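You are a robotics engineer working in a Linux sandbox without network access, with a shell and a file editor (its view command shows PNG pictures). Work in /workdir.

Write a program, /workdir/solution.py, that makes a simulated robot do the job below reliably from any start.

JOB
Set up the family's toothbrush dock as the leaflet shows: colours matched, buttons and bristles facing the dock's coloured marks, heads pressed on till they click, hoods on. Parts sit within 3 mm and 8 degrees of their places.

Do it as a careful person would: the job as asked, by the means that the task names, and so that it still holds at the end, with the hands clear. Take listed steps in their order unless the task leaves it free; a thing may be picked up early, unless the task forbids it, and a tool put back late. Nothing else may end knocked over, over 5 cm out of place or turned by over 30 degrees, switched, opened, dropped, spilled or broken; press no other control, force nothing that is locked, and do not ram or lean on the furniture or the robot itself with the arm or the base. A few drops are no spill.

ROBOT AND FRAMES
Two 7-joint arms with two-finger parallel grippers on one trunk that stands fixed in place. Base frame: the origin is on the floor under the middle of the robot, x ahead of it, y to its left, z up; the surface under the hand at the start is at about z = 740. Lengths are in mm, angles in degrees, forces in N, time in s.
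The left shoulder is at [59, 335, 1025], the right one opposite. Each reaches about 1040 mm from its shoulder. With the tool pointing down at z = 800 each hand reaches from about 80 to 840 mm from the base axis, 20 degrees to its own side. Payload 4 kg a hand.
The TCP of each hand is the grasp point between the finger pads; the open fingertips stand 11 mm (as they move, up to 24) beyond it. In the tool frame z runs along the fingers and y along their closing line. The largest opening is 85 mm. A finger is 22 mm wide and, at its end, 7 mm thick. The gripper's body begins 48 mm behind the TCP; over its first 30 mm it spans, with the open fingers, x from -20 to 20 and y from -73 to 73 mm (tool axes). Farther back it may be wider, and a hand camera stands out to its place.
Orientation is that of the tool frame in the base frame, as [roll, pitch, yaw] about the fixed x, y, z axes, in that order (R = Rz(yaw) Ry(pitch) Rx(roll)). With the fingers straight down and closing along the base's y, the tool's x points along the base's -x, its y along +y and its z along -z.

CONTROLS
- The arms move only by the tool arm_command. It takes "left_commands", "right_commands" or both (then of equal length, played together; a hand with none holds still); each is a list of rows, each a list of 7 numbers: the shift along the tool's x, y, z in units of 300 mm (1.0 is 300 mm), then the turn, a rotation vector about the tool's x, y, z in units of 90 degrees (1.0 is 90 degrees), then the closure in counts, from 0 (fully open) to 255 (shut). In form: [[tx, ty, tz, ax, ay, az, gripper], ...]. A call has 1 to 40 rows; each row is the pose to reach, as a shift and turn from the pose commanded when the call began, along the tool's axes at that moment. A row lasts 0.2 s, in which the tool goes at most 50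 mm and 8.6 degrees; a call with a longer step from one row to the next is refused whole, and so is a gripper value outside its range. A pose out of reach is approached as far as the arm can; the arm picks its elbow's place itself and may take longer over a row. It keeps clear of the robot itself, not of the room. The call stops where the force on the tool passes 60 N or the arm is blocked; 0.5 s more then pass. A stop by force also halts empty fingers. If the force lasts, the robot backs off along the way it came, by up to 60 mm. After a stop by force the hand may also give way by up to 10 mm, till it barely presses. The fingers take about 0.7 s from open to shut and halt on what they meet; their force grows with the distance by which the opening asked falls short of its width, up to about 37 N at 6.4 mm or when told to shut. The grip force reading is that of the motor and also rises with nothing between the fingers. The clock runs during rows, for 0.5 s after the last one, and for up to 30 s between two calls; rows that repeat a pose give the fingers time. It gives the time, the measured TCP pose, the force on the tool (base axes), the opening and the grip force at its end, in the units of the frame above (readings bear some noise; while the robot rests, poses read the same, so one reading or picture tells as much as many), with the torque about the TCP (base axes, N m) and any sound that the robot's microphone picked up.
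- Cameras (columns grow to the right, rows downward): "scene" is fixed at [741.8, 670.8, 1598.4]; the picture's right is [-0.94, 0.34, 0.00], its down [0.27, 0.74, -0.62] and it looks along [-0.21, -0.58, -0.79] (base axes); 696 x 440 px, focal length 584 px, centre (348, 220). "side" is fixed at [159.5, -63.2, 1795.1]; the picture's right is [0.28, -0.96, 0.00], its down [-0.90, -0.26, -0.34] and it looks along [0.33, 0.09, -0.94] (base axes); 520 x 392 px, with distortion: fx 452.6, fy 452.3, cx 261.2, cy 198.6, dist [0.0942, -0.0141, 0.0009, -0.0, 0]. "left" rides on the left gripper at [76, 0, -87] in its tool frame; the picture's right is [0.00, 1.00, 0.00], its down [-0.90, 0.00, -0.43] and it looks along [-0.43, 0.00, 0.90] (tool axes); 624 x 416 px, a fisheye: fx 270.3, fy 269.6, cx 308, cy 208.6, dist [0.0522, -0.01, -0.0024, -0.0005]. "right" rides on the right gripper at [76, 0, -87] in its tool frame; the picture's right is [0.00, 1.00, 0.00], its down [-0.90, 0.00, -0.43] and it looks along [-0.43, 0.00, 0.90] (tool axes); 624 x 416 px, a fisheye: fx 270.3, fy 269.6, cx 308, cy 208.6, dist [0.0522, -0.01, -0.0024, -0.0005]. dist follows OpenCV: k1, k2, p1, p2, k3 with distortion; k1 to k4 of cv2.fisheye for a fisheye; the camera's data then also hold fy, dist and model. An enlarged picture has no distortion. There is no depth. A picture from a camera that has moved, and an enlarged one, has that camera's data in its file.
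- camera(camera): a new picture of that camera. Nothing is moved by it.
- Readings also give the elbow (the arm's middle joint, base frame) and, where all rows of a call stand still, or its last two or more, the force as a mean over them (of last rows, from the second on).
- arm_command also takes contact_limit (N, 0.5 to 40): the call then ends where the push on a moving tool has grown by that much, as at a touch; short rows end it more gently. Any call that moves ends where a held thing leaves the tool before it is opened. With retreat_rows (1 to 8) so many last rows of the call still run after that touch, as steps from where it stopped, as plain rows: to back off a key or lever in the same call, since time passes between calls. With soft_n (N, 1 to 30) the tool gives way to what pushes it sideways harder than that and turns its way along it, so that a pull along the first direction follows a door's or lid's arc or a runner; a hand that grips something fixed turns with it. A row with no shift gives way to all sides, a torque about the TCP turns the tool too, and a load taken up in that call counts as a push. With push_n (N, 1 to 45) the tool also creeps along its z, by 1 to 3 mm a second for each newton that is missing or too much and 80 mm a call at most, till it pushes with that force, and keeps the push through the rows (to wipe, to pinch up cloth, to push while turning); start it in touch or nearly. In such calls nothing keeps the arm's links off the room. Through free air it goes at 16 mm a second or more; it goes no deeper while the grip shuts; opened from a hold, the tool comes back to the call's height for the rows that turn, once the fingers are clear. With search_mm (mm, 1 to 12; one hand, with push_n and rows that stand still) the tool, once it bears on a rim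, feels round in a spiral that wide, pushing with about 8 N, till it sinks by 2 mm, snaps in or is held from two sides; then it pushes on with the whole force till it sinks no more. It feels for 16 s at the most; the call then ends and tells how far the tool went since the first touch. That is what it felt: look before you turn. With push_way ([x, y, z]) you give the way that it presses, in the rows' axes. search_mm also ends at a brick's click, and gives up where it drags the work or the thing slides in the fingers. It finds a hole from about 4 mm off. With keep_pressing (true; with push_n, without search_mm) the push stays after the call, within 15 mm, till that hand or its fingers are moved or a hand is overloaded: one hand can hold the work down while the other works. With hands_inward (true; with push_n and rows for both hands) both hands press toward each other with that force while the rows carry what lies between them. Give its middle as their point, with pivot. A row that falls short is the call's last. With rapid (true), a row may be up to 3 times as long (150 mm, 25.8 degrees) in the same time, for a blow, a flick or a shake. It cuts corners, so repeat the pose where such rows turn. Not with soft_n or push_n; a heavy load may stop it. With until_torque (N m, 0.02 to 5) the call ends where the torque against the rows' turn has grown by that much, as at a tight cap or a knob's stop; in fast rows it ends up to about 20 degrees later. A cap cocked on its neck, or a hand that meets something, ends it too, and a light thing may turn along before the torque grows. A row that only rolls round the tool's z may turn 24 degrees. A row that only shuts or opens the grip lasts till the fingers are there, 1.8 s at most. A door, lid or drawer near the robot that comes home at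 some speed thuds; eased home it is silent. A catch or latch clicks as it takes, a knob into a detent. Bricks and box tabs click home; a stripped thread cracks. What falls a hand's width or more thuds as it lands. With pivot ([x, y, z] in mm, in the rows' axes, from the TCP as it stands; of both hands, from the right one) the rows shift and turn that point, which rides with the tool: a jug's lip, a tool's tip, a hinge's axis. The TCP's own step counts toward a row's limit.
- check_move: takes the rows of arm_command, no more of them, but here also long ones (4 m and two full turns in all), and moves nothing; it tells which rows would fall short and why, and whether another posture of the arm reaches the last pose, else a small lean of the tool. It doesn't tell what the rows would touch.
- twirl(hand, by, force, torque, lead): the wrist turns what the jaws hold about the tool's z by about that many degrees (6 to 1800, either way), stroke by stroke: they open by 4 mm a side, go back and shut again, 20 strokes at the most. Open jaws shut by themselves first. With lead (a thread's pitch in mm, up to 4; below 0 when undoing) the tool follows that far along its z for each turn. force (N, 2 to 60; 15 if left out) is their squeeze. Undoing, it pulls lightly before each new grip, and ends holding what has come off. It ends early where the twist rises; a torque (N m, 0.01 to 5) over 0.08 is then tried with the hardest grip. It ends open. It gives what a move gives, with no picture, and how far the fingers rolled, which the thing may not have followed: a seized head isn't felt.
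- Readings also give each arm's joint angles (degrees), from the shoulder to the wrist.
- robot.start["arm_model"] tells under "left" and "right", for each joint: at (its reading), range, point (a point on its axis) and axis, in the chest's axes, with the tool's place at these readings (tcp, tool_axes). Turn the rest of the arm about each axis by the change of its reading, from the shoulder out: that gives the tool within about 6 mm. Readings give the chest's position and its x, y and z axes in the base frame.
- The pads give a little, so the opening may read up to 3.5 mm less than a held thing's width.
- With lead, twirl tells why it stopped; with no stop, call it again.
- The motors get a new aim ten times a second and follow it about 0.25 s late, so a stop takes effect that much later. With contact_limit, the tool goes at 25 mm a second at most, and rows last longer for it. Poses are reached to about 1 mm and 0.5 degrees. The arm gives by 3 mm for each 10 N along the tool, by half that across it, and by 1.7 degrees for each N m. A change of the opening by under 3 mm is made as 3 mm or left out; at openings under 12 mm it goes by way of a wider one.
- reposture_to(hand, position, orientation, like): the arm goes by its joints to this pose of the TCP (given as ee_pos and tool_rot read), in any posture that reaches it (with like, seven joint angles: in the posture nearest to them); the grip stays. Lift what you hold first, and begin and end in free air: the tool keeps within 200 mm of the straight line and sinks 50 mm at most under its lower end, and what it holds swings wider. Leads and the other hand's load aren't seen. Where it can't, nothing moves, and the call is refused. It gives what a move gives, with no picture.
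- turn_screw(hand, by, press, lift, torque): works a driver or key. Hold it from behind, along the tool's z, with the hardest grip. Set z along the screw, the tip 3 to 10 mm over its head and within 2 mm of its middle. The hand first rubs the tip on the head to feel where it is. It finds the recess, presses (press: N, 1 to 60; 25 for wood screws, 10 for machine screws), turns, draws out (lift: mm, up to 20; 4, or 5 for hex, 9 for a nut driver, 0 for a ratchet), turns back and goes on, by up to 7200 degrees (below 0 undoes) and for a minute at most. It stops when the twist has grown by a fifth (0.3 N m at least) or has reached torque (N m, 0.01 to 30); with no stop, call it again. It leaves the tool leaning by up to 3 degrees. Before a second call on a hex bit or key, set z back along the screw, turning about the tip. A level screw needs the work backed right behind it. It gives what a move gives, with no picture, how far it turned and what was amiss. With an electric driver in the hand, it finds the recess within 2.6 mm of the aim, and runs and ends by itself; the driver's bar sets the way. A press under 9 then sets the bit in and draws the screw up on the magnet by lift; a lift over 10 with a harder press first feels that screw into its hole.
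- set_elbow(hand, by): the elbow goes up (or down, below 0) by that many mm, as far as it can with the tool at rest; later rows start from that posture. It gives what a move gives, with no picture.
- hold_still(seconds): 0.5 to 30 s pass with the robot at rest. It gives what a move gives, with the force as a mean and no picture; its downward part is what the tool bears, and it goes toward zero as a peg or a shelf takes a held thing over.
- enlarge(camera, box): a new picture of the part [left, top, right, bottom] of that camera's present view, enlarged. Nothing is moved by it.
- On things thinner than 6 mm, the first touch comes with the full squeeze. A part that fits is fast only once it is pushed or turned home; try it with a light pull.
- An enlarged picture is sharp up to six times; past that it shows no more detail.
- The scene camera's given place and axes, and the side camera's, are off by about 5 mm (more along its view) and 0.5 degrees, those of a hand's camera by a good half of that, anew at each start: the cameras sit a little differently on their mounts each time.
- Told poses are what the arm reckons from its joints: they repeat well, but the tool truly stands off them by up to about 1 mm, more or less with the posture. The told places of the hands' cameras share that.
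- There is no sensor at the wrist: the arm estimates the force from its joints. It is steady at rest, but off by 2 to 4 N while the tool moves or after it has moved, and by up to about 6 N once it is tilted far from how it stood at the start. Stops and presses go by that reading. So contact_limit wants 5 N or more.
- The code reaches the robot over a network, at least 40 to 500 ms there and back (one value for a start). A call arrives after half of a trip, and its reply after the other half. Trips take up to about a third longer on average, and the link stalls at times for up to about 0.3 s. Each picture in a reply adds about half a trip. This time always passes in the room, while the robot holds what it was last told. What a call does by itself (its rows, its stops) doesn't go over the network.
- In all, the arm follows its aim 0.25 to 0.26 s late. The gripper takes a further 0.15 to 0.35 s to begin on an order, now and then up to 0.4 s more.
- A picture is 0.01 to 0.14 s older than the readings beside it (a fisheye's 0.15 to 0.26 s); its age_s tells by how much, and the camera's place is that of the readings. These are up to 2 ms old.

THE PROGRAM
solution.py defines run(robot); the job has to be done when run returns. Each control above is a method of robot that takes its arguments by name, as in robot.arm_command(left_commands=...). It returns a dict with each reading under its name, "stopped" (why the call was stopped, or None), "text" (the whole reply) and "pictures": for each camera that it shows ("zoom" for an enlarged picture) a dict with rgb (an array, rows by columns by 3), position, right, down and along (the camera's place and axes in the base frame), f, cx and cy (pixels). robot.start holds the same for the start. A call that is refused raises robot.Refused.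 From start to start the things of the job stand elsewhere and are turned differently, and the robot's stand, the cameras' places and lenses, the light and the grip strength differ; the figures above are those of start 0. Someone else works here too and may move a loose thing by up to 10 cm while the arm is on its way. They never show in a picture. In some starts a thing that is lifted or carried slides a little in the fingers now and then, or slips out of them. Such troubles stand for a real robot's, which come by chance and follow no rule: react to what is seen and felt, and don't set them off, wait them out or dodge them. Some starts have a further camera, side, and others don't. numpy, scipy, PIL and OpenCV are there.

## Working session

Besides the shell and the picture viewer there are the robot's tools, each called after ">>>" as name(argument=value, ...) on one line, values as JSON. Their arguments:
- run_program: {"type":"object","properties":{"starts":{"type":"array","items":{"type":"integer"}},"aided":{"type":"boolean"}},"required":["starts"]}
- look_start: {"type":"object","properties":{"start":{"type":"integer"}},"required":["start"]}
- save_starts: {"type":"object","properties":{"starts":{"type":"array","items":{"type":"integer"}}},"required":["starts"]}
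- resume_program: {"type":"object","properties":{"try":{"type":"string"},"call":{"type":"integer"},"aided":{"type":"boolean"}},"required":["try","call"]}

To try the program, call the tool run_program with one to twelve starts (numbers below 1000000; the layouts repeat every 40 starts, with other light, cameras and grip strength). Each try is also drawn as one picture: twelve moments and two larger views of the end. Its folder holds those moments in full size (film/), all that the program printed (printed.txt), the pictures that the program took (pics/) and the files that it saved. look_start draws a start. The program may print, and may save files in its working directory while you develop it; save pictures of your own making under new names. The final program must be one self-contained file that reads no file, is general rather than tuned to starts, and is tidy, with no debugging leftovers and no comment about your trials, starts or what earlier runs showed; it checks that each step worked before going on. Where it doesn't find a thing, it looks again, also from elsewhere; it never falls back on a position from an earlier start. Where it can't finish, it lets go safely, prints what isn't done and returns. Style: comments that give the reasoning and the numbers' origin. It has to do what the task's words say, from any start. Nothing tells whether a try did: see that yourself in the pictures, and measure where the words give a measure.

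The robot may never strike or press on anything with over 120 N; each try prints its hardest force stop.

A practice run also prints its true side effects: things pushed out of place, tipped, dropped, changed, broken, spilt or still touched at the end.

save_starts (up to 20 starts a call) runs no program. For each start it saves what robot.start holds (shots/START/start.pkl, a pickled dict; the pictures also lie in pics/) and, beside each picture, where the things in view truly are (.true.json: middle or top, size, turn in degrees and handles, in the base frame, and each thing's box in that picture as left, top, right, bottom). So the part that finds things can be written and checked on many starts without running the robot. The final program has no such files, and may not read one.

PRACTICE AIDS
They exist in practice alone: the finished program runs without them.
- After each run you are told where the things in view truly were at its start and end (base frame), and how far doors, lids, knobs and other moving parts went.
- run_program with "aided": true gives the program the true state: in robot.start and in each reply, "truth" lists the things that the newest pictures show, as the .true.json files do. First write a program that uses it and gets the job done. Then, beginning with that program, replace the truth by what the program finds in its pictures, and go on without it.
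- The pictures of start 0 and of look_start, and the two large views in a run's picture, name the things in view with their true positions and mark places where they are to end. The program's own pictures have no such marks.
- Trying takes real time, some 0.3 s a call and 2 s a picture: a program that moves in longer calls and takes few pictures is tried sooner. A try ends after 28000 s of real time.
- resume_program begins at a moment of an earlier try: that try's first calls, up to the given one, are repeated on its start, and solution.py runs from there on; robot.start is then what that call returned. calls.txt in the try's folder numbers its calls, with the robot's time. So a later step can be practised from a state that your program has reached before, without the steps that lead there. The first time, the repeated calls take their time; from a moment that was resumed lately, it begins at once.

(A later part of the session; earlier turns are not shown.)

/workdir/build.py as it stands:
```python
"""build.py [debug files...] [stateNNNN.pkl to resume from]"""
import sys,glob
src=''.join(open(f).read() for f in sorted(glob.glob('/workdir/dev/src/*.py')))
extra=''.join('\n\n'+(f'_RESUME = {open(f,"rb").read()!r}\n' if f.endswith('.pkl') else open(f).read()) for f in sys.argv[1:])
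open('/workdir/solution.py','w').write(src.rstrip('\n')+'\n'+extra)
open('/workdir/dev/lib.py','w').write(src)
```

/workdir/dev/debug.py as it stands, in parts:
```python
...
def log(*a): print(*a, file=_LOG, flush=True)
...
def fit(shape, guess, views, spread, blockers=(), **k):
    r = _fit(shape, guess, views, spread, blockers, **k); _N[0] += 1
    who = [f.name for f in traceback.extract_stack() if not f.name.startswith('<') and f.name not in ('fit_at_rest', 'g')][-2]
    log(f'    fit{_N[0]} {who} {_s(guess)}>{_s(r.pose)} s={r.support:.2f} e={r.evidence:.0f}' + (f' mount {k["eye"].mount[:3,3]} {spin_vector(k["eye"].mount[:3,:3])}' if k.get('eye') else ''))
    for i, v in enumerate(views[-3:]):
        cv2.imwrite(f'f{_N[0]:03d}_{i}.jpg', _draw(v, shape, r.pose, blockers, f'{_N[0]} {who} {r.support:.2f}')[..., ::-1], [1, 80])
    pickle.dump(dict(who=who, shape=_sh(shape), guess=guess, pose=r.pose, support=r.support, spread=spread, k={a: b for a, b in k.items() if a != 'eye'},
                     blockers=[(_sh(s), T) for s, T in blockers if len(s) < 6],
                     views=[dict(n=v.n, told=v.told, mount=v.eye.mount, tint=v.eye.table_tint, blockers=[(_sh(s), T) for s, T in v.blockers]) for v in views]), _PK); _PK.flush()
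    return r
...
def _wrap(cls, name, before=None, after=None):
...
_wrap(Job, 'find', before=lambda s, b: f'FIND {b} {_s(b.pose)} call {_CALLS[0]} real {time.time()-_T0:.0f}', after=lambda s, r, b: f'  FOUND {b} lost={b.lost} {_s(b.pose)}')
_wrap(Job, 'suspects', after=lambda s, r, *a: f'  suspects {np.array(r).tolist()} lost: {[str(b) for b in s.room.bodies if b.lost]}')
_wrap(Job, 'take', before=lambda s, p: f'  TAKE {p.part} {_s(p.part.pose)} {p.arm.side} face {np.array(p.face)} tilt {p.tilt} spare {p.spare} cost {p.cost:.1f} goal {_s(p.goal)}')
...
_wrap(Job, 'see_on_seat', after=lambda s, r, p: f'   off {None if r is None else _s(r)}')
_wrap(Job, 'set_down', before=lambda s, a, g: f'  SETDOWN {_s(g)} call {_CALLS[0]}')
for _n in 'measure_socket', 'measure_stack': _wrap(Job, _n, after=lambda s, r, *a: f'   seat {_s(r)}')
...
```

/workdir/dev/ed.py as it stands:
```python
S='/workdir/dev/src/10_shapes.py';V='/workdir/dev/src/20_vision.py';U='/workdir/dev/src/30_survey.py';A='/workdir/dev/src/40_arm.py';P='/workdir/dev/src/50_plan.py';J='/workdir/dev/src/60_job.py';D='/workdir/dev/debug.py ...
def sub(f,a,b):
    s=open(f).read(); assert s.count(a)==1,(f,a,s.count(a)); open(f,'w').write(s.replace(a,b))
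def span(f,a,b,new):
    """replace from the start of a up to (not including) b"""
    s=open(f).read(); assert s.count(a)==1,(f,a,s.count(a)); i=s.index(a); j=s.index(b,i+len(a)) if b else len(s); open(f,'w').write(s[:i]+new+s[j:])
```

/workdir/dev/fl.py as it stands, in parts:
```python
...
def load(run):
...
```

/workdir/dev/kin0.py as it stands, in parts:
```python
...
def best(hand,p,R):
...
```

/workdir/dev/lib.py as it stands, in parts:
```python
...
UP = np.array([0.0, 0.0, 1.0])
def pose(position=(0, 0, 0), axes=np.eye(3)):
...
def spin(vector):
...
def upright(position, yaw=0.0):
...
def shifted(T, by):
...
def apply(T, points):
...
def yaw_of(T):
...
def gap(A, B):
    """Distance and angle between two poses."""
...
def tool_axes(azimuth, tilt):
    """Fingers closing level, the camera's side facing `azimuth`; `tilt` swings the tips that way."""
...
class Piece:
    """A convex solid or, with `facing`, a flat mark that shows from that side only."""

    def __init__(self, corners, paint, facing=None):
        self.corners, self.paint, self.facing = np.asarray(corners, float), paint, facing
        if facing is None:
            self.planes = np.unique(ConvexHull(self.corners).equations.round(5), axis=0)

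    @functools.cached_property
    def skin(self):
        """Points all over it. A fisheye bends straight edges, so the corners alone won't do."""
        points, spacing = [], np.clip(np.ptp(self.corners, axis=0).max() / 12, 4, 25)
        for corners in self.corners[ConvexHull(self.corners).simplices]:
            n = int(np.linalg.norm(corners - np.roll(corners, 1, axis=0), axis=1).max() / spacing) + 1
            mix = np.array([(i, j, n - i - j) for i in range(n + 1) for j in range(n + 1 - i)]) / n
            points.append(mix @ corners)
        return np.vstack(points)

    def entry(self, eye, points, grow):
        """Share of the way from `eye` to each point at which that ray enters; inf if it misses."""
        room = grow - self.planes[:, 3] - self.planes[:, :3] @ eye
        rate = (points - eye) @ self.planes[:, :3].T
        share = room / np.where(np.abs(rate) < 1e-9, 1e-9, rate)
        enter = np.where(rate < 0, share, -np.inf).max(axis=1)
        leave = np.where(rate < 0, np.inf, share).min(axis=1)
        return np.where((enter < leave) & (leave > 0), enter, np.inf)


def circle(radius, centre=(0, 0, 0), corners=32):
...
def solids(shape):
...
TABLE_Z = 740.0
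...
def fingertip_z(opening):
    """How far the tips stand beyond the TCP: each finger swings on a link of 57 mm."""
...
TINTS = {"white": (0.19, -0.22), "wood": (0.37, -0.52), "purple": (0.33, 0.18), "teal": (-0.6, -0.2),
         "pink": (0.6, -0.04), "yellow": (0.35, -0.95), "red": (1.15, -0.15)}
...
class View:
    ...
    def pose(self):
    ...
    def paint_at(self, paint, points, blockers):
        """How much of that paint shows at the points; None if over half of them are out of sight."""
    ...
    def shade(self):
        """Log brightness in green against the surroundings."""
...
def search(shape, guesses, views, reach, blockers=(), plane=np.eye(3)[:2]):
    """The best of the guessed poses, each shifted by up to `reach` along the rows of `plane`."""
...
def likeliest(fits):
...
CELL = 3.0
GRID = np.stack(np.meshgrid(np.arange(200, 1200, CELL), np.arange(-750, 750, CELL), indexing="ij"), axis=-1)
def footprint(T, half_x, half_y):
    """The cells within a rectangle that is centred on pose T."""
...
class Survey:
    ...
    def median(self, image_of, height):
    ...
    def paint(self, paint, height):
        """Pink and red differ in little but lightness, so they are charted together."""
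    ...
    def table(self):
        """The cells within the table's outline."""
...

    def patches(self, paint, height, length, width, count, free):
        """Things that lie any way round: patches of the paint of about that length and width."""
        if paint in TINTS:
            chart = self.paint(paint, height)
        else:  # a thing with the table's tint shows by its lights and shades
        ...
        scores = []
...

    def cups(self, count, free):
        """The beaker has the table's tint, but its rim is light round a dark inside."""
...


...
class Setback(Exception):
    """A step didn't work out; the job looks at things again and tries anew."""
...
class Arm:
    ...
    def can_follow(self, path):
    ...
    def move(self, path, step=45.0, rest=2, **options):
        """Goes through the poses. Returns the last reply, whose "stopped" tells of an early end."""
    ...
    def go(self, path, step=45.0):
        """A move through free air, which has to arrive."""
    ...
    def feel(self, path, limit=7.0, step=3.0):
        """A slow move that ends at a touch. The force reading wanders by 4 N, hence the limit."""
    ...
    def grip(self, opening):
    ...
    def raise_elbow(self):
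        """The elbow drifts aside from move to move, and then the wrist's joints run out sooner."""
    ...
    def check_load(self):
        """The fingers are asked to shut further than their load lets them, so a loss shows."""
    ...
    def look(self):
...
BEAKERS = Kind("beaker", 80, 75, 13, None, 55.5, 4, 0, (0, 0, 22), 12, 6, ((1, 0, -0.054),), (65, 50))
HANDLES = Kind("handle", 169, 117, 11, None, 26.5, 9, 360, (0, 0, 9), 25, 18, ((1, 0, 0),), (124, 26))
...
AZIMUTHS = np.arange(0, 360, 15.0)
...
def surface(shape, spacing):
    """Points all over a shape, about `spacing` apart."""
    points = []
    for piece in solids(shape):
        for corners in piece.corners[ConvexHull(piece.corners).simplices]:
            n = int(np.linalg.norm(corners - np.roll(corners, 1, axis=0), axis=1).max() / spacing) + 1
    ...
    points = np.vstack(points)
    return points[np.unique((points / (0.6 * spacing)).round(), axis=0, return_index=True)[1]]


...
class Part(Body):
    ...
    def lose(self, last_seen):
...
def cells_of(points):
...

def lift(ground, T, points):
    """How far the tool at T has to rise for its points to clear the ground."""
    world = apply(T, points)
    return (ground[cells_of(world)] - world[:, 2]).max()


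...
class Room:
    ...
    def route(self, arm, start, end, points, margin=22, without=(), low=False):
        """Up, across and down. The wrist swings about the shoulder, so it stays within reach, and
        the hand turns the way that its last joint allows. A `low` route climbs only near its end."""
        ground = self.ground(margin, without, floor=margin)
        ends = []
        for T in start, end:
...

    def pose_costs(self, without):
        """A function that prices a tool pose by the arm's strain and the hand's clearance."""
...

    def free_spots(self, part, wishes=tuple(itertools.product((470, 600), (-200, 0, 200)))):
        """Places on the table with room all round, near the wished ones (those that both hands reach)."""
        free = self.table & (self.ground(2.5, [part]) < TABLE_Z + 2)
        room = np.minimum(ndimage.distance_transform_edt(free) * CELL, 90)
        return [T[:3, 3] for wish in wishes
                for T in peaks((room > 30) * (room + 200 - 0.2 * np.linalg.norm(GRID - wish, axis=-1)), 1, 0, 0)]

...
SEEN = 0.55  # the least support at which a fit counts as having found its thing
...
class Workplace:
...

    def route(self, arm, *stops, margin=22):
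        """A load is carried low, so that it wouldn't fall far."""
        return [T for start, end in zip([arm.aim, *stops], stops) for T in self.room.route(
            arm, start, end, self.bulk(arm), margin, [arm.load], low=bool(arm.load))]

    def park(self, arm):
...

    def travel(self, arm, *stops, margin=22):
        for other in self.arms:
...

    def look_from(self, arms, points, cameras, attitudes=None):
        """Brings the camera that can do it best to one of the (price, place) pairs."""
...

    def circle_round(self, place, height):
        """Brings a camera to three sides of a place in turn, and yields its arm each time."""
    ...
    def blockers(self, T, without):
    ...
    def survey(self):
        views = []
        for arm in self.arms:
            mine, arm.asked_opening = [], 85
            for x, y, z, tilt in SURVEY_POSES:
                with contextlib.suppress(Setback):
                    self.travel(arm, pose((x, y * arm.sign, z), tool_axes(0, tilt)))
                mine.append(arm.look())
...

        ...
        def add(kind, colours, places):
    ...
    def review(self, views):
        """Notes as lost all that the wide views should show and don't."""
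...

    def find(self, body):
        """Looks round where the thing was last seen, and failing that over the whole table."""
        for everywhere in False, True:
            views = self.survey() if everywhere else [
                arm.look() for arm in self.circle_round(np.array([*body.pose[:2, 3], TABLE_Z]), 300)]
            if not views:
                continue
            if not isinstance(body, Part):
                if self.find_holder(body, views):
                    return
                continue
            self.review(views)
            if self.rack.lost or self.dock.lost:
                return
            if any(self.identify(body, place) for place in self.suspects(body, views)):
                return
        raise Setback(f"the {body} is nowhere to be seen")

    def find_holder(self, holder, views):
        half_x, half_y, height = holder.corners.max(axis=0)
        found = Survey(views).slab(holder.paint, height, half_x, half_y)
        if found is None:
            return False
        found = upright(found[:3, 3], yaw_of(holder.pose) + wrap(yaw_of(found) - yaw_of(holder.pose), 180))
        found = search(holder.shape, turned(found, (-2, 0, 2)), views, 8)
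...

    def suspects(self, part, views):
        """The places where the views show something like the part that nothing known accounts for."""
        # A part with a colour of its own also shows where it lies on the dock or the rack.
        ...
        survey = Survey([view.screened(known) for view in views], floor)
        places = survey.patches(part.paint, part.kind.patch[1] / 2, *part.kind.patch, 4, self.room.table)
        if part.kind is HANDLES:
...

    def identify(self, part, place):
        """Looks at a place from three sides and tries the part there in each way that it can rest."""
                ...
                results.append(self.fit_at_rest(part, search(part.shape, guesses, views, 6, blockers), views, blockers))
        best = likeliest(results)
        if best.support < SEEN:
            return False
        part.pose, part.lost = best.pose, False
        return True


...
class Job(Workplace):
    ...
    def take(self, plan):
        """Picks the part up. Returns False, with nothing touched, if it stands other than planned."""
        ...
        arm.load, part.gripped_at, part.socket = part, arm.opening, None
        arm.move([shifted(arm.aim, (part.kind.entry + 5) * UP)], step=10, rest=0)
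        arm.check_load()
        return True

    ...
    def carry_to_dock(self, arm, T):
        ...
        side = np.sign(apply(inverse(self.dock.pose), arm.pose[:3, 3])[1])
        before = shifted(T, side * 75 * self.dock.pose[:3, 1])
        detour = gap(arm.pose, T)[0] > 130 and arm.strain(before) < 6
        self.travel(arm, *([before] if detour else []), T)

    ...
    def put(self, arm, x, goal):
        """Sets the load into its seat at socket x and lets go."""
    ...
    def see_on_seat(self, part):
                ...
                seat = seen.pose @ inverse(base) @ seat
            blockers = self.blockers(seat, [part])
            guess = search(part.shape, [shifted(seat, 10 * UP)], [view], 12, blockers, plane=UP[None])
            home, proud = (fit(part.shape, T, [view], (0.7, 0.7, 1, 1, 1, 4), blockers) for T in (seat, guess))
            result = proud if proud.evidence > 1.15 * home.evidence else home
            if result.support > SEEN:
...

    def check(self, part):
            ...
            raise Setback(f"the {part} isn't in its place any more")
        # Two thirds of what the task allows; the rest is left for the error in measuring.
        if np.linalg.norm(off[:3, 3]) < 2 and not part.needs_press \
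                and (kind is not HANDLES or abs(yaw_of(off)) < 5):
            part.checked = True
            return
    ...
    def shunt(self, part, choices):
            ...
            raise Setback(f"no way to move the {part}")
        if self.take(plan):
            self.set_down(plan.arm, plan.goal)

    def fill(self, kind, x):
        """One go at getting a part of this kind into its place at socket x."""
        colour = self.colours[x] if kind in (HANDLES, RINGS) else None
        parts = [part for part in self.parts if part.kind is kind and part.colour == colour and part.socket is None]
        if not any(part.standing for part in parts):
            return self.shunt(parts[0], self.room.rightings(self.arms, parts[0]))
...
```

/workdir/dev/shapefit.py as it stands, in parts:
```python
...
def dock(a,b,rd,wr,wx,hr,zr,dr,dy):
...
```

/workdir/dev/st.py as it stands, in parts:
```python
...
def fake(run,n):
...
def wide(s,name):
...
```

View /tmp/m.png

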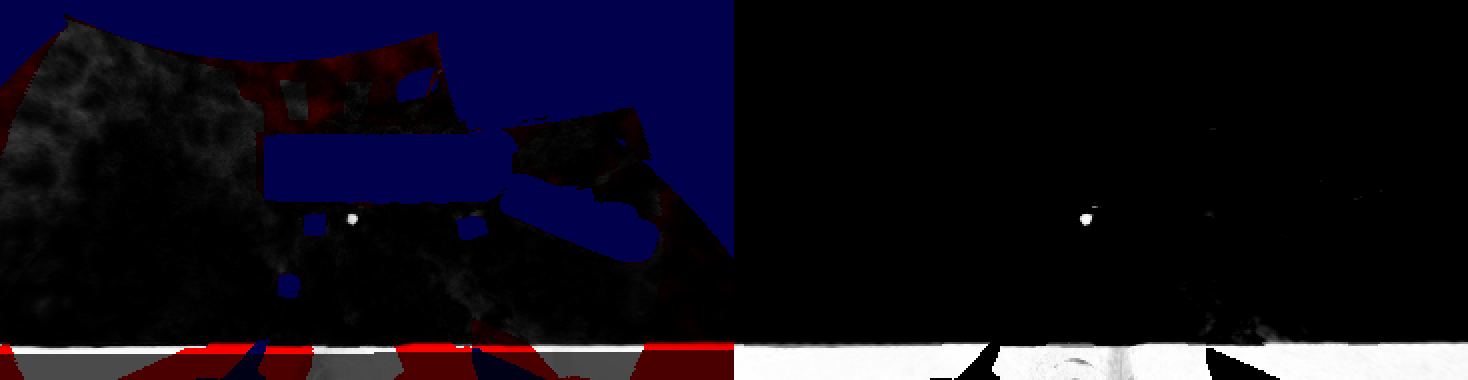

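```bash
cd /workdir/dev && python3 - <<'E'
from ed import *
# one routine for points over a piece
span(S,'    @functools.cached_property\n    def skin','    def entry(self, eye','''    def surface(self, spacing):
        """Points all over it, at most `spacing` apart."""
        points = []
        for corners in self.corners[ConvexHull(self.corners).simplices]:
            n = int(np.linalg.norm(corners - np.roll(corners, 1, axis=0), axis=1).max() / spacing) + 1
            mix = np.array([(i, j, n - i - j) for i in range(n + 1) for j in range(n + 1 - i)]) / n
            points.append(mix @ corners)
        return np.vstack(points)

    @functools.cached_property
    def skin(self):
        """Enough points to draw it by. A fisheye bends long edges, so their ends alone won't do."""
        return self.surface(25) if np.ptp(self.corners, axis=0).max() > 90 else self.corners

''')
span(P,'''    points = []
    for piece in solids(shape):
        for corners in piece.corners[Conv''','''    return points[np.unique''','''    points = np.vstack([piece.surface(spacing) for piece in solids(shape)])
''')
span(U,'    def patches(self','    def cups(','''    def patches(self, paint, height, free):
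        """Things that lie any way round: the middle and the area of each patch of that paint."""
        if paint in TINTS:
            chart = self.paint(paint, height)
        else:  # a thing with the table's tint shows by its lights and shades
            chart = self.median(lambda view: np.minimum(3 * np.abs(view.shade()), 1), height)
        labels, count = ndimage.label((ndimage.gaussian_filter(chart, 1) > 0.25) & free)
        return [(np.average(GRID[cells], 0, chart[cells] + 1e-6), chart[cells].sum() * CELL ** 2)
                for cells in (labels == label + 1 for label in range(count))]

''')
span(J,'    def find(self, body):','    def find_holder','''    def find(self, body):
        """Looks round where the thing was last seen, and failing that over the whole table."""
        for everywhere in False, True:
            views = self.survey() if everywhere else [
                arm.look() for arm in self.circle_round(np.array([*body.pose[:2, 3], TABLE_Z]), 300)]
            if not views:
                continue
            if not isinstance(body, Part):
                if self.find_holder(body, views):
                    return
                continue
            self.review(views)
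            if self.rack.lost or self.dock.lost:
                return
            suspects = self.suspects(body, views)
            if any(self.identify(body, place) for _, place in suspects):
                return
            if suspects and suspects[0][0] > 0.5 and body.kind is not BEAKERS:
                # Its paint is there but its outline doesn't fit, so it leans on something.
                self.drag(body, suspects[0][1] + body.kind.patch[1] * UP)
                return
        raise Setback(f"the {body} is nowhere to be seen")

''')
span(J,'''        places = survey.patches(part.paint''','''    def identify''','''        length, width = part.kind.patch
        free = ndimage.binary_erosion(self.room.table, iterations=6)  # the table's edge is known to 15 mm
        found = [(min(area / (0.4 * width ** 2), (1.5 * length * width / area) ** 2, 1), middle)
                 for middle, area in survey.patches(part.paint, min(width / 2, 10), free)]
        if part.kind is BEAKERS:
            found += [(1, T[:2, 3]) for T in survey.cups(2, free)]
        # Most things come to rest within a hand's width or two of where they fell.
        found = [(size * np.exp(-np.linalg.norm(middle - part.pose[:2, 3]) / 400),
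                  np.array([*middle, floor[cells_of(middle)]])) for size, middle in found if size > 0.25]
        return sorted(found, key=lambda entry: -entry[0])[:4]

''')
sub(J,'''        """The places where the views show something like the part that nothing known accounts for."""''',
'''        """Where the views show something like the part that nothing known accounts for, as (odds, place)."""''')
sub(J,'''        best = likeliest(results)
        if best.support < SEEN:
            return False
        part.pose, part.lost = best.pose, False
        return True
''','''        ground = self.room.ground(0, [body for body in self.room.bodies if body.lost], floor=0)
        for result in sorted(results, key=lambda result: -result.evidence):
            # Straight edges of other things can feign an outline, so the paint has to be there too.
            shares = [view.paint_at(part.paint, apply(result.pose, part.points), blockers)
                      for view in views] if part.paint in TINTS else [1]
            if result.support > SEEN and np.mean([share for share in shares if share is not None] or 0) > 0.4 \\
                    and np.mean(clearances(ground, result.pose, part.points) < -3) < 0.1:
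                part.pose, part.lost = result.pose, False
                return True
        return False

    def drag(self, part, top):
        """Draws a part that can't be taken into the open, with the shut fingertips on its `top`."""
        lost = [body for body in self.room.bodies if body.lost]
        cost, ground = self.room.pose_costs([part, *lost]), self.room.ground(0, [part, *lost], floor=0)
        room = self.room.elbow_room([part, *lost])
        points = circle(5, top - 4 * UP, 8) if part.lost else apply(part.pose, part.points)
        ways = []
        for way in (70 * spin([0, 0, bearing])[:, 0] for bearing in AZIMUTHS):
            snags = sum(np.mean(clearances(ground, pose(share * way), points) < -3) for share in (0.2, 0.5, 0.75, 1))
            ways.append((20 * snags - room[cells_of(points + way)].min() / 15, way))
        ways.sort(key=lambda entry: entry[0])
        plans = []
        for (price, way), arm, azimuth, tilt, off in itertools.product(
                ways[:4], self.arms, AZIMUTHS, (-30, -20, -10, 0, 10, 20, 30, 40), (-7, 0, 7)):
            axes = tool_axes(azimuth, tilt)
            T = pose(top - axes @ (off, 0, fingertip_z(0)), axes)
            plans.append((price + (tilt / 25) ** 2 + abs(off) / 7 + cost(arm, T, 0, 40)
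                          + cost(arm, shifted(T, way), 0, 40), arm, T, way))
        price, arm, T, way = min(plans, key=lambda plan: plan[0])
        if price == np.inf:
            raise Setback(f"the {part} is out of the fingers' reach")
        arm.asked_opening = 0
        self.travel(arm, shifted(T, 30 * UP), margin=5, without=[part, *lost])
        part.lose(upright(top + way))
        arm.feel([shifted(T, (ground[cells_of(top)] + 5 - top[2]) * UP)], step=2.5)
        start = shifted(arm.aim, -2.5 * UP)  # presses with 3 to 8 N
        arm.feel([start, shifted(start, way)], limit=25, step=5)
        arm.move([shifted(arm.aim, 40 * UP)], step=12)
''')
sub(J,'''    def route(self, arm, *stops, margin=22):''','''    def route(self, arm, *stops, margin=22, without=()):''')
sub(J,'margin, [arm.load], low=bool(arm.load))]','margin, [arm.load, *without], low=bool(arm.load))]')
span(J,'    def travel(self, arm, *stops, margin=22):','    def look_from','''    def travel(self, arm, *stops, **options):
        for other in self.arms:
            if other is not arm:
                self.park(other)
        path = self.route(arm, *stops, **options)
        distance, angle = gap(arm.pose, path[-1])
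        if (distance > 70 or angle > 15) and not arm.can_follow(path):
            arm.raise_elbow()
            path = self.route(arm, stops[-1], **options)
            if not arm.can_follow(path):
                arm.shunned.append(stops[-1])
                raise Setback(f"the {arm.side} hand can't get there")
        # A load goes at 90 mm a second. Faster than some 150, a handle that came down would topple.
        arm.go(path, step=18 if arm.load else 45)

''')
sub(P,'''def lift(ground, T, points):
    """How far the tool at T has to rise for its points to clear the ground."""
    world = apply(T, points)
    return (ground[cells_of(world)] - world[:, 2]).max()
''','''def clearances(ground, T, points):
    world = apply(T, points)
    return world[:, 2] - ground[cells_of(world)]


def lift(ground, T, points):
    """How far a thing at T has to rise for its points to clear the ground."""
    return -clearances(ground, T, points).min()
''')
sub(P,'''    def free_spots(self''','''    def elbow_room(self, without):
        """How far each cell is from the next thing and from the table's edge, up to 90 mm."""
        free = self.table & (self.ground(2.5, without) < TABLE_Z + 2)
        return np.minimum(ndimage.distance_transform_edt(free) * CELL, 90)

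    def free_spots(self''')
sub(P,'''        free = self.table & (self.ground(2.5, [part]) < TABLE_Z + 2)
        room = np.minimum(ndimage.distance_transform_edt(free) * CELL, 90)
        return [T''','''        room = self.elbow_room([part])
        return [T''')
sub(P,'ground = self.ground(margin, without, floor=margin)','ground = self.ground(margin, without, floor=min(margin, 12))')
sub(J,'''        arm.move([shifted(arm.aim, (part.kind.entry + 5) * UP)], step=10, rest=0)
''','''        loose = apply(part.pose, part.corners)[:, 2].min() < TABLE_Z + 4
        arm.move([shifted(arm.aim, (14 if loose else part.kind.entry + 5) * UP)], step=8, rest=0)
''')
sub(J,'side * 75 * self.dock.pose[:3, 1]','side * 115 * self.dock.pose[:3, 1]')
sub(J,'gap(arm.pose, T)[0] > 130','np.linalg.norm((arm.pose - T)[:2, 3]) > 130')
sub(J,'''            for arm in self.arms:
                self.park(arm)
            raise Setback(f"no way to move the {part}")
        if self.take(plan):
''','''            points = apply(part.pose, part.points)
            self.drag(part, points[np.argmax(points[:, 2] - 0.3 * np.linalg.norm((points - part.middle)[:, :2], axis=1))])
        elif self.take(plan):
''')
sub(J,'''        if self.take(plan):
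            self.put(plan.arm, x, plan.goal)
''','''        try:
            if self.take(plan):
                self.put(plan.arm, x, plan.goal)
        finally:
            part = plan.part
            if part.lost and np.linalg.norm((part.pose - goal)[:2, 3]) < 10:  # it may have dropped into place
                part.lost, part.pose, part.socket, part.checked = False, plan.goal, x, False
''')
sub(J,'''(0.7, 0.7, 1, 1, 1, 4), blockers) for T in (seat, guess))''','''(play, play, 1, 1, 1, 4), blockers) for T in (seat, guess))''')
sub(J,'''            blockers = self.blockers(seat, [part])
''','''            blockers, play = self.blockers(seat, [part]), 0.3 if below else 1.5
''')
sub(J,'''        # Two thirds of what the task allows; the rest is left for the error in measuring.
        if np.linalg.norm(off[:3, 3]) < 2 and not part.needs_press \\
                and (kind is not HANDLES or abs(yaw_of(off)) < 5):
''','''        # A part that is all the way down is centred by its seat, and only a handle is free to turn.
        # The limits are those of the task less the error in measuring.
        if off[2, 3] < 2.5 and np.hypot(*off[:2, 3]) < 4 and not part.needs_press \\
                and (kind is not HANDLES or abs(yaw_of(off)) < 5):
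''')
sub(D,"f'  suspects {np.array(r).tolist()} lost","f'  suspects {[(round(float(o),2), p.round().tolist()) for o, p in r]} lost")
sub(D,"_wrap(Job, 'set_down'","_wrap(Job, 'drag', before=lambda s, p, t: f'  DRAG {p} {t} call {_CALLS[0]}')\n_wrap(Job, 'set_down'")
sub(D,"not in ('fit_at_rest', 'g')","not in ('fit_at_rest', 'g', 'likeliest')")
E
cd ..; python3 build.py dev/debug.py; cat > /tmp/t2.py <<'E'
import sys; sys.path.insert(0,'/workdir/dev')
from st import *
s=fake('016_start3',391); part=[p for p in s.parts if p.lost][0]
t=time.time(); print(s.suspects(part,[wide(s,n) for n in ('440_right','444_right','447_right')]),time.time()-t)
s=fake('016_start3',256); part=[p for p in s.parts if p.lost][0]
print(s.suspects(part,[wide(s,n) for n in ('298_right','301_right','304_right')]))
s=fake('016_start2',206); part=[p for p in s.parts if p.lost][0]
n=[os.path.basename(f)[:-4] for f in sorted(glob.glob(s.run+'/pics/*t.png'))][-3:]
print(n,s.suspects(part,[wide(s,k) for k in n]))
E
sed -i '1a import os' /tmp/t2.py; python3 /tmp/t2.py; grep -B2 -A1 "SLID" runs/016_start2/log.txt | cut -c1-150; python3 mont.py /tmp/m.png 3 1 $(grep -A3 "CHECK beaker 118.0 call 671" runs/016_start2/log.txt | grep -o "fit[0-9]*" | head -1 | sed 's/fit/runs\/016_start2\/f/; s/$/_0.jpg/') $(grep -A6 "CHECK pink collar" runs/016_start2/log.txt | grep -o "fit[0-9]*" | sed -n '2p;5p' | sed 's/fit/runs\/016_start2\/f0/; s/$/_0.jpg/')
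```

```text
[(np.float64(0.9188312757957177), array([568.64,  19.26, 740.  ])), (np.float64(0.21190700770859963), array([469.13, 666.  , 740.  ]))] 0.413496732711792
[(np.float64(0.8860643890035816), array([451.36, -34.57, 740.  ])), (np.float64(0.6553422503353862), array([613.01, -62.08, 774.  ])), (np.float64(0.6080332201589738), array([611.71,  56.96, 774.  ]))]
['241_left', '244_left', '247_left'] [(np.float64(0.9891630124157492), array([687.3 , 322.19, 740.  ]))]
  PUT call 152
        truth red handle [548 273 855] y-101 t0
!! SLID red handle by [-0.2  0.7 -4.4] tool [-1.4 -0.4  4.2] t0 call 154
      #154 l carry_to_dock (633.3 -57.3 934.4 az-39 t10) e[-1.3  0.3  1. ] w25.5 F[-0.2 -1.6 -0.8] J[ 29  52 -12  48   9  71   1]
--
  PUT call 236
        truth teal handle [687 322 854] y-101 t0
!! SLID teal handle by [ 0.1  0.  -3.4] tool [-1.2 -0.1  3.2] t0 call 238
      #238 l carry_to_dock (612.4 124.5 933.3 az-53 t20) e[-0.2 -0.  -0.9] w25.5 F[ 0.4  0.7 -0.6] J[ 19  33   8  87 -24  47  55]
--
    fit161 measure_load (647.6 -27.5 984.4 y-83.5 l0.2)>(647.5 -29.0 984.6 y-83.4 l2.0) s=0.93 e=24
    fit162 measure_load (647.6 -27.5 984.4 y-83.5 l0.2)>(647.5 -29.3 980.5 y-83.1 l0.3) s=0.71 e=14
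!! SLID hood by [ 0.4 -1.9  1.2] tool [-1.1  0.2 -2. ] t0 call 570
      #570 r put (626.4 -4.3 1019.9 az98 t28) e[ 0.4 -0.4 -0.1] w20.5 F[ 1.9 -0.4  0.3] J[ -4  59 -70  49  31  81  56]
```

View /tmp/m.png

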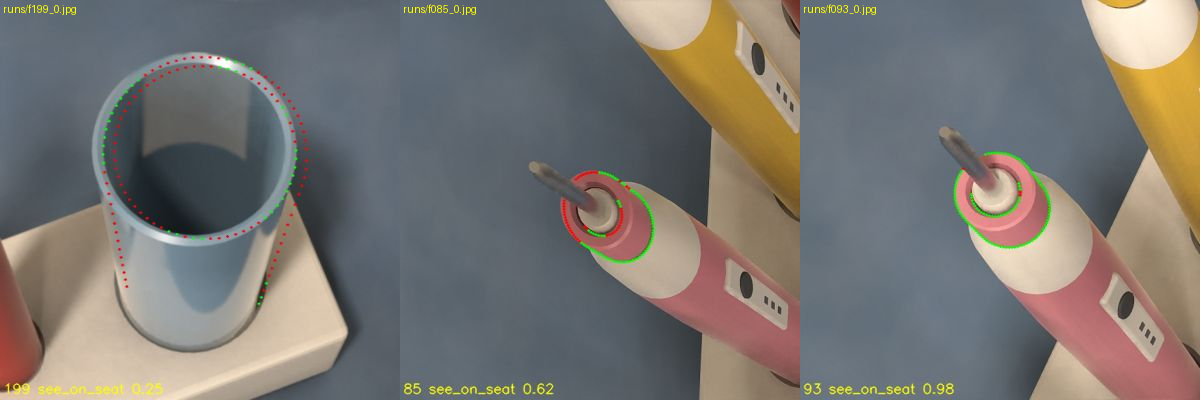

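```bash
cd /workdir/dev && python3 - <<'E'
from ed import *
sub(J,'''            guess = search(part.shape, [shifted(seat, 10 * UP)], [view], 12, blockers, plane=UP[None])
            home, proud = (fit(part.shape, T, [view], (play, play, 1, 1, 1, 4), blockers) for T in (seat, guess))
''','''            guesses = (search(part.shape, [seat], [view], 2 * play, blockers),
                       search(part.shape, [shifted(seat, 10 * UP)], [view], 12, blockers, plane=UP[None]))
            home, proud = (fit(part.shape, T, [view], (play, play, 1, 1, 1, 4), blockers) for T in guesses)
''')
sub(J,"0.3 if below else 1.5","0.3 if below else 2")
sub(J,'''        found = [(min(area''','''        for x, colour in self.colours.items():  # the dock's marks have the parts' paints
            if colour == part.paint or {colour, part.paint} == {"pink", "red"}:
                free &= ~footprint(self.dock.pose @ pose((x, -33, 0)), 17, 14)
        found = [(min(area''')
E
cat > drop.py <<'E'
# practice only: lets parts fall on their first way to the dock
_RNG = np.random.default_rng(_SEED if '_SEED' in globals() else 1); _DROPPED = set(); _ARMED = [False]
_PROB = {'beaker': 0.5, 'handle': 0.4, 'collar ring': 0.5, 'head': 0.6, 'hood': 0.6}
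_go = Arm.go; _carry = Job.carry_to_dock
def _dropping(self, path, step=45.0):
    if _ARMED[0] and self.load:
        _ARMED[0] = False
        k = max(int(len(path) * _RNG.uniform(0.3, 0.95)), 1); asked = self.asked_opening
        self.move(path[:k], step); self.asked_opening = self.load.gripped_at + 9
        log(f'!! DROP {self.load} at {self.pose[:3,3]} call {_CALLS[0]}')
        self.move(path[k:k + 2], step, rest=3); self.move([shifted(self.aim, 15 * UP)]); self.grip(asked); self.check_load()
    return _go(self, path, step)
def _carry2(self, arm, T):
    if id(arm.load) not in _DROPPED:
        if not _DROPPED: globals()['_RNG'] = np.random.default_rng(int(abs(arm.pose[:3, 3]).sum() * 100))
        _DROPPED.add(id(arm.load)); _ARMED[0] = _RNG.random() < _PROB[arm.load.kind.name]
    return _carry(self, arm, T)
Arm.go = _dropping; Job.carry_to_dock = _carry2
E
cd ..; python3 build.py dev/debug.py dev/drop.py; python3 /tmp/t2.py
cat > sm <<'E'
#!/bin/bash
# sm RUN : one-screen summary of a run's troubles
for r in "$@"; do f=$(ls -d /workdir/runs/$r* | head -1)/log.txt; echo "== $r"
grep -E "^(FIND|!!|END|Trace|[A-Za-z.]*Error)|FOUND|SETDOWN|DRAG|suspects|off None" $f | sed 's/  */ /g; s/ call / #/; s/SETBACK //; s/lost=False //; s/ real [0-9]*//; s/\.0\b//g; s/ lost: .*//' | grep -v "^FIND" | cut -c1-125 | uniq; tail -1 $f; done
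E
chmod +x sm
```

```text
[(np.float64(0.9188312757957177), array([568.64,  19.26, 740.  ])), (np.float64(0.21190700770859963), array([469.13, 666.  , 740.  ]))] 0.3948702812194824
[(np.float64(0.8860643890035816), array([451.36, -34.57, 740.  ]))]
['241_left', '244_left', '247_left'] [(np.float64(0.9891630124157492), array([687.3 , 322.19, 740.  ]))]
```

>>> run_program(starts=[4,5], aided=true)

```text
start 4: the program ran to its end; ended at 1969 s after 1049 calls; force stops 0; side effects: none; picture: runs/017_start4/film.png
truly, at the start (base frame, mm): toothbrush dock middle [607.0, 118.0, 757.0], turned -89.0 degrees; rinsing beaker middle [742.0, 115.0, 780.0], turned 44.0 degrees; teal toothbrush handle middle [682.0, 335.0, 825.0], turned -91.0 degrees; teal collar ring middle [388.0, -77.0, 744.0], turned -152.0 degrees; bristle hood middle [522.0, 77.0, 754.0], turned 18.0 degrees; pink toothbrush handle middle [635.0, 443.0, 825.0], turned -147.0 degrees; pink collar ring middle [405.0, 210.0, 744.0], turned -67.0 degrees; bristle hood middle [693.0, -58.0, 754.0], turned 172.0 degrees; yellow toothbrush handle middle [473.0, 267.0, 825.0], turned -43.0 degrees; yellow collar ring middle [475.0, -22.0, 744.0], turned 15.0 degrees; bristle hood middle [655.0, -161.0, 754.0], turned -19.0 degrees; red toothbrush handle middle [570.0, 350.0, 825.0], turned -112.0 degrees; red collar ring middle [530.0, 141.0, 744.0], turned 39.0 degrees; bristle hood middle [601.0, -171.0, 754.0], turned 34.0 degrees; toothbrush head middle [518.0, -148.0, 793.0], turned -104.0 degrees; toothbrush head middle [506.0, -196.0, 793.0], turned -104.0 degrees
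truly, at the end (base frame, mm): toothbrush dock middle [607.0, 118.0, 757.0], turned -89.0 degrees; rinsing beaker middle [608.0, 1.0, 802.0], turned -15.0 degrees; teal toothbrush handle middle [605.0, 253.0, 833.0], turned -84.0 degrees; teal collar ring middle [605.0, 253.0, 893.0], turned -107.0 degrees; bristle hood middle [550.0, 147.0, 750.0], turned 168.0 degrees; pink toothbrush handle middle [606.0, 193.0, 833.0], turned -85.0 degrees; pink collar ring middle [606.0, 193.0, 893.0], turned 141.0 degrees; bristle hood middle [702.0, 250.0, 749.0], turned -73.0 degrees; yellow toothbrush handle middle [607.0, 133.0, 833.0], turned -87.0 degrees; yellow collar ring middle [607.0, 133.0, 893.0], turned -117.0 degrees; bristle hood middle [621.0, 223.0, 788.0], turned -89.0 degrees; red toothbrush handle middle [607.0, 73.0, 833.0], turned -89.0 degrees; bristle hood middle [603.0, 74.0, 961.0], turned 89.0 degrees; toothbrush head middle [603.0, 193.0, 935.0], turned -88.0 degrees; toothbrush head middle [602.0, 253.0, 935.0], turned -90.0 degrees; toothbrush head middle [604.0, 133.0, 935.0], turned -77.0 degrees
Setback: the red handle slipped out of the fingers.
Setback: the pink handle slipped out of the fingers.
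Setback: the teal handle slipped out of the fingers.
Setback: the pink handle slipped out of the fingers.
Setback: the pink handle slipped out of the fingers.
Setback: the right hand didn't get where it was sent.
Setback: the yellow collar ring isn't where it was.
Setback: the pink collar ring slipped out of the fingers.
Setback: the red collar ring slipped out of the fingers.
Setback: the yellow collar ring slipped out of the fingers.
Setback: the head slipped out of the fingers.
Setback: the head slipped out of the fingers.
Setback: the hood slipped out of the fingers.
Setback: the hood slipped out of the fingers.
Setback: the hood slipped out of the fingers.
Setback: the hood is out of the fingers' reach.
Setback: the hood is out of the fingers' reach.
Setback: the hood is out of the fingers' reach.
Setback: the hood is out of the fingers' reach.
Setback: the hood is out of the fingers' reach.
Setback: the hood is out of the fingers' reach.
Not done: yellow's hood, pink's hood, teal's hood.

start 5: the program ran to its end; ended at 652 s after 368 calls; force stops 0; side effects: dock hood0 on the floor; picture: runs/017_start5/film.png
truly, at the start (base frame, mm): toothbrush dock middle [668.0, 136.0, 757.0], turned 10.0 degrees; rinsing beaker middle [645.0, 6.0, 780.0], turned 144.0 degrees; teal toothbrush handle middle [664.0, 423.0, 825.0], turned -44.0 degrees; teal collar ring middle [459.0, -65.0, 744.0], turned 118.0 degrees; bristle hood middle [439.0, 214.0, 754.0], turned 70.0 degrees; pink toothbrush handle middle [421.0, 317.0, 825.0], turned -144.0 degrees; pink collar ring middle [752.0, 8.0, 744.0], turned -18.0 degrees; bristle hood middle [510.0, -340.0, 754.0], turned -127.0 degrees; yellow toothbrush handle middle [545.0, 267.0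, 825.0], turned -60.0 degrees; yellow collar ring middle [493.0, 237.0, 744.0], turned 177.0 degrees; bristle hood middle [519.0, 13.0, 754.0], turned 150.0 degrees; red toothbrush handle middle [610.0, 272.0, 825.0], turned -80.0 degrees; red collar ring middle [514.0, 361.0, 744.0], turned 88.0 degrees; bristle hood middle [448.0, 86.0, 754.0], turned 6.0 degrees; toothbrush head middle [543.0, -115.0, 793.0], turned -57.0 degrees; toothbrush head middle [570.0, -157.0, 793.0], turned -57.0 degrees
truly, at the end (base frame, mm): toothbrush dock middle [668.0, 136.0, 757.0], turned 10.0 degrees; rinsing beaker middle [784.0, 158.0, 802.0], turned -161.0 degrees; teal toothbrush handle middle [664.0, 423.0, 825.0], turned -44.0 degrees; teal collar ring middle [459.0, -65.0, 744.0], turned 118.0 degrees; bristle hood middle [138.0, 320.0, 10.0], turned -65.0 degrees; pink toothbrush handle middle [421.0, 317.0, 825.0], turned -144.0 degrees; pink collar ring middle [752.0, 8.0, 744.0], turned -18.0 degrees; bristle hood middle [510.0, -340.0, 754.0], turned -127.0 degrees; yellow toothbrush handle middle [492.0, 212.0, 753.0], turned -77.0 degrees; yellow collar ring middle [445.0, 386.0, 744.0], turned -144.0 degrees; bristle hood middle [519.0, 13.0, 754.0], turned 150.0 degrees; red toothbrush handle middle [713.0, 145.0, 834.0], turned 10.0 degrees; red collar ring middle [514.0, 361.0, 744.0], turned 88.0 degrees; bristle hood middle [448.0, 86.0, 754.0], turned 6.0 degrees; toothbrush head middle [543.0, -115.0, 793.0], turned -57.0 degrees; toothbrush head middle [570.0, -157.0, 793.0], turned -57.0 degrees
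Setback: the yellow handle slipped out of the fingers.
Setback: the hood is nowhere to be seen.
Setback: the hood is nowhere to be seen.
Setback: the hood is nowhere to be seen.
Setback: the hood is nowhere to be seen.
Setback: the hood is nowhere to be seen.
Setback: the hood is nowhere to be seen.
Not done: yellow's handle, pink's handle, teal's handle, red's collar ring, yellow's collar ring, pink's collar ring, teal's collar ring, red's head, yellow's head, pink's head, teal's head, red's hood, yellow's hood, pink's hood, teal's hood.
```

```bash
cd /workdir && wc -l dev/src/*.py dev/*.py && ls runs | tail -20
```

```text
    94 dev/src/00_head.py
   128 dev/src/10_shapes.py
   315 dev/src/20_vision.py
   146 dev/src/30_survey.py
   203 dev/src/40_arm.py
   340 dev/src/50_plan.py
   813 dev/src/60_job.py
    49 dev/base0.py
    29 dev/dbg.py
   125 dev/debug.py
    18 dev/drop.py
     6 dev/ed.py
    22 dev/fl.py
    40 dev/kin0.py
  2039 dev/lib.py
    29 dev/pl.py
    19 dev/rect.py
    37 dev/shapefit.py
    24 dev/st.py
    25 dev/trial0.py
    10 dev/world.py
  4511 total
010_start0
010_start10
010_start13
010_start17
010_start2
010_start5
010_start6
010_start7
011_start0
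012_start0
013_start0
013_start1
014_start0
014_start1
015_start2
015_start3
016_start2
016_start3
017_start4
017_start5
```

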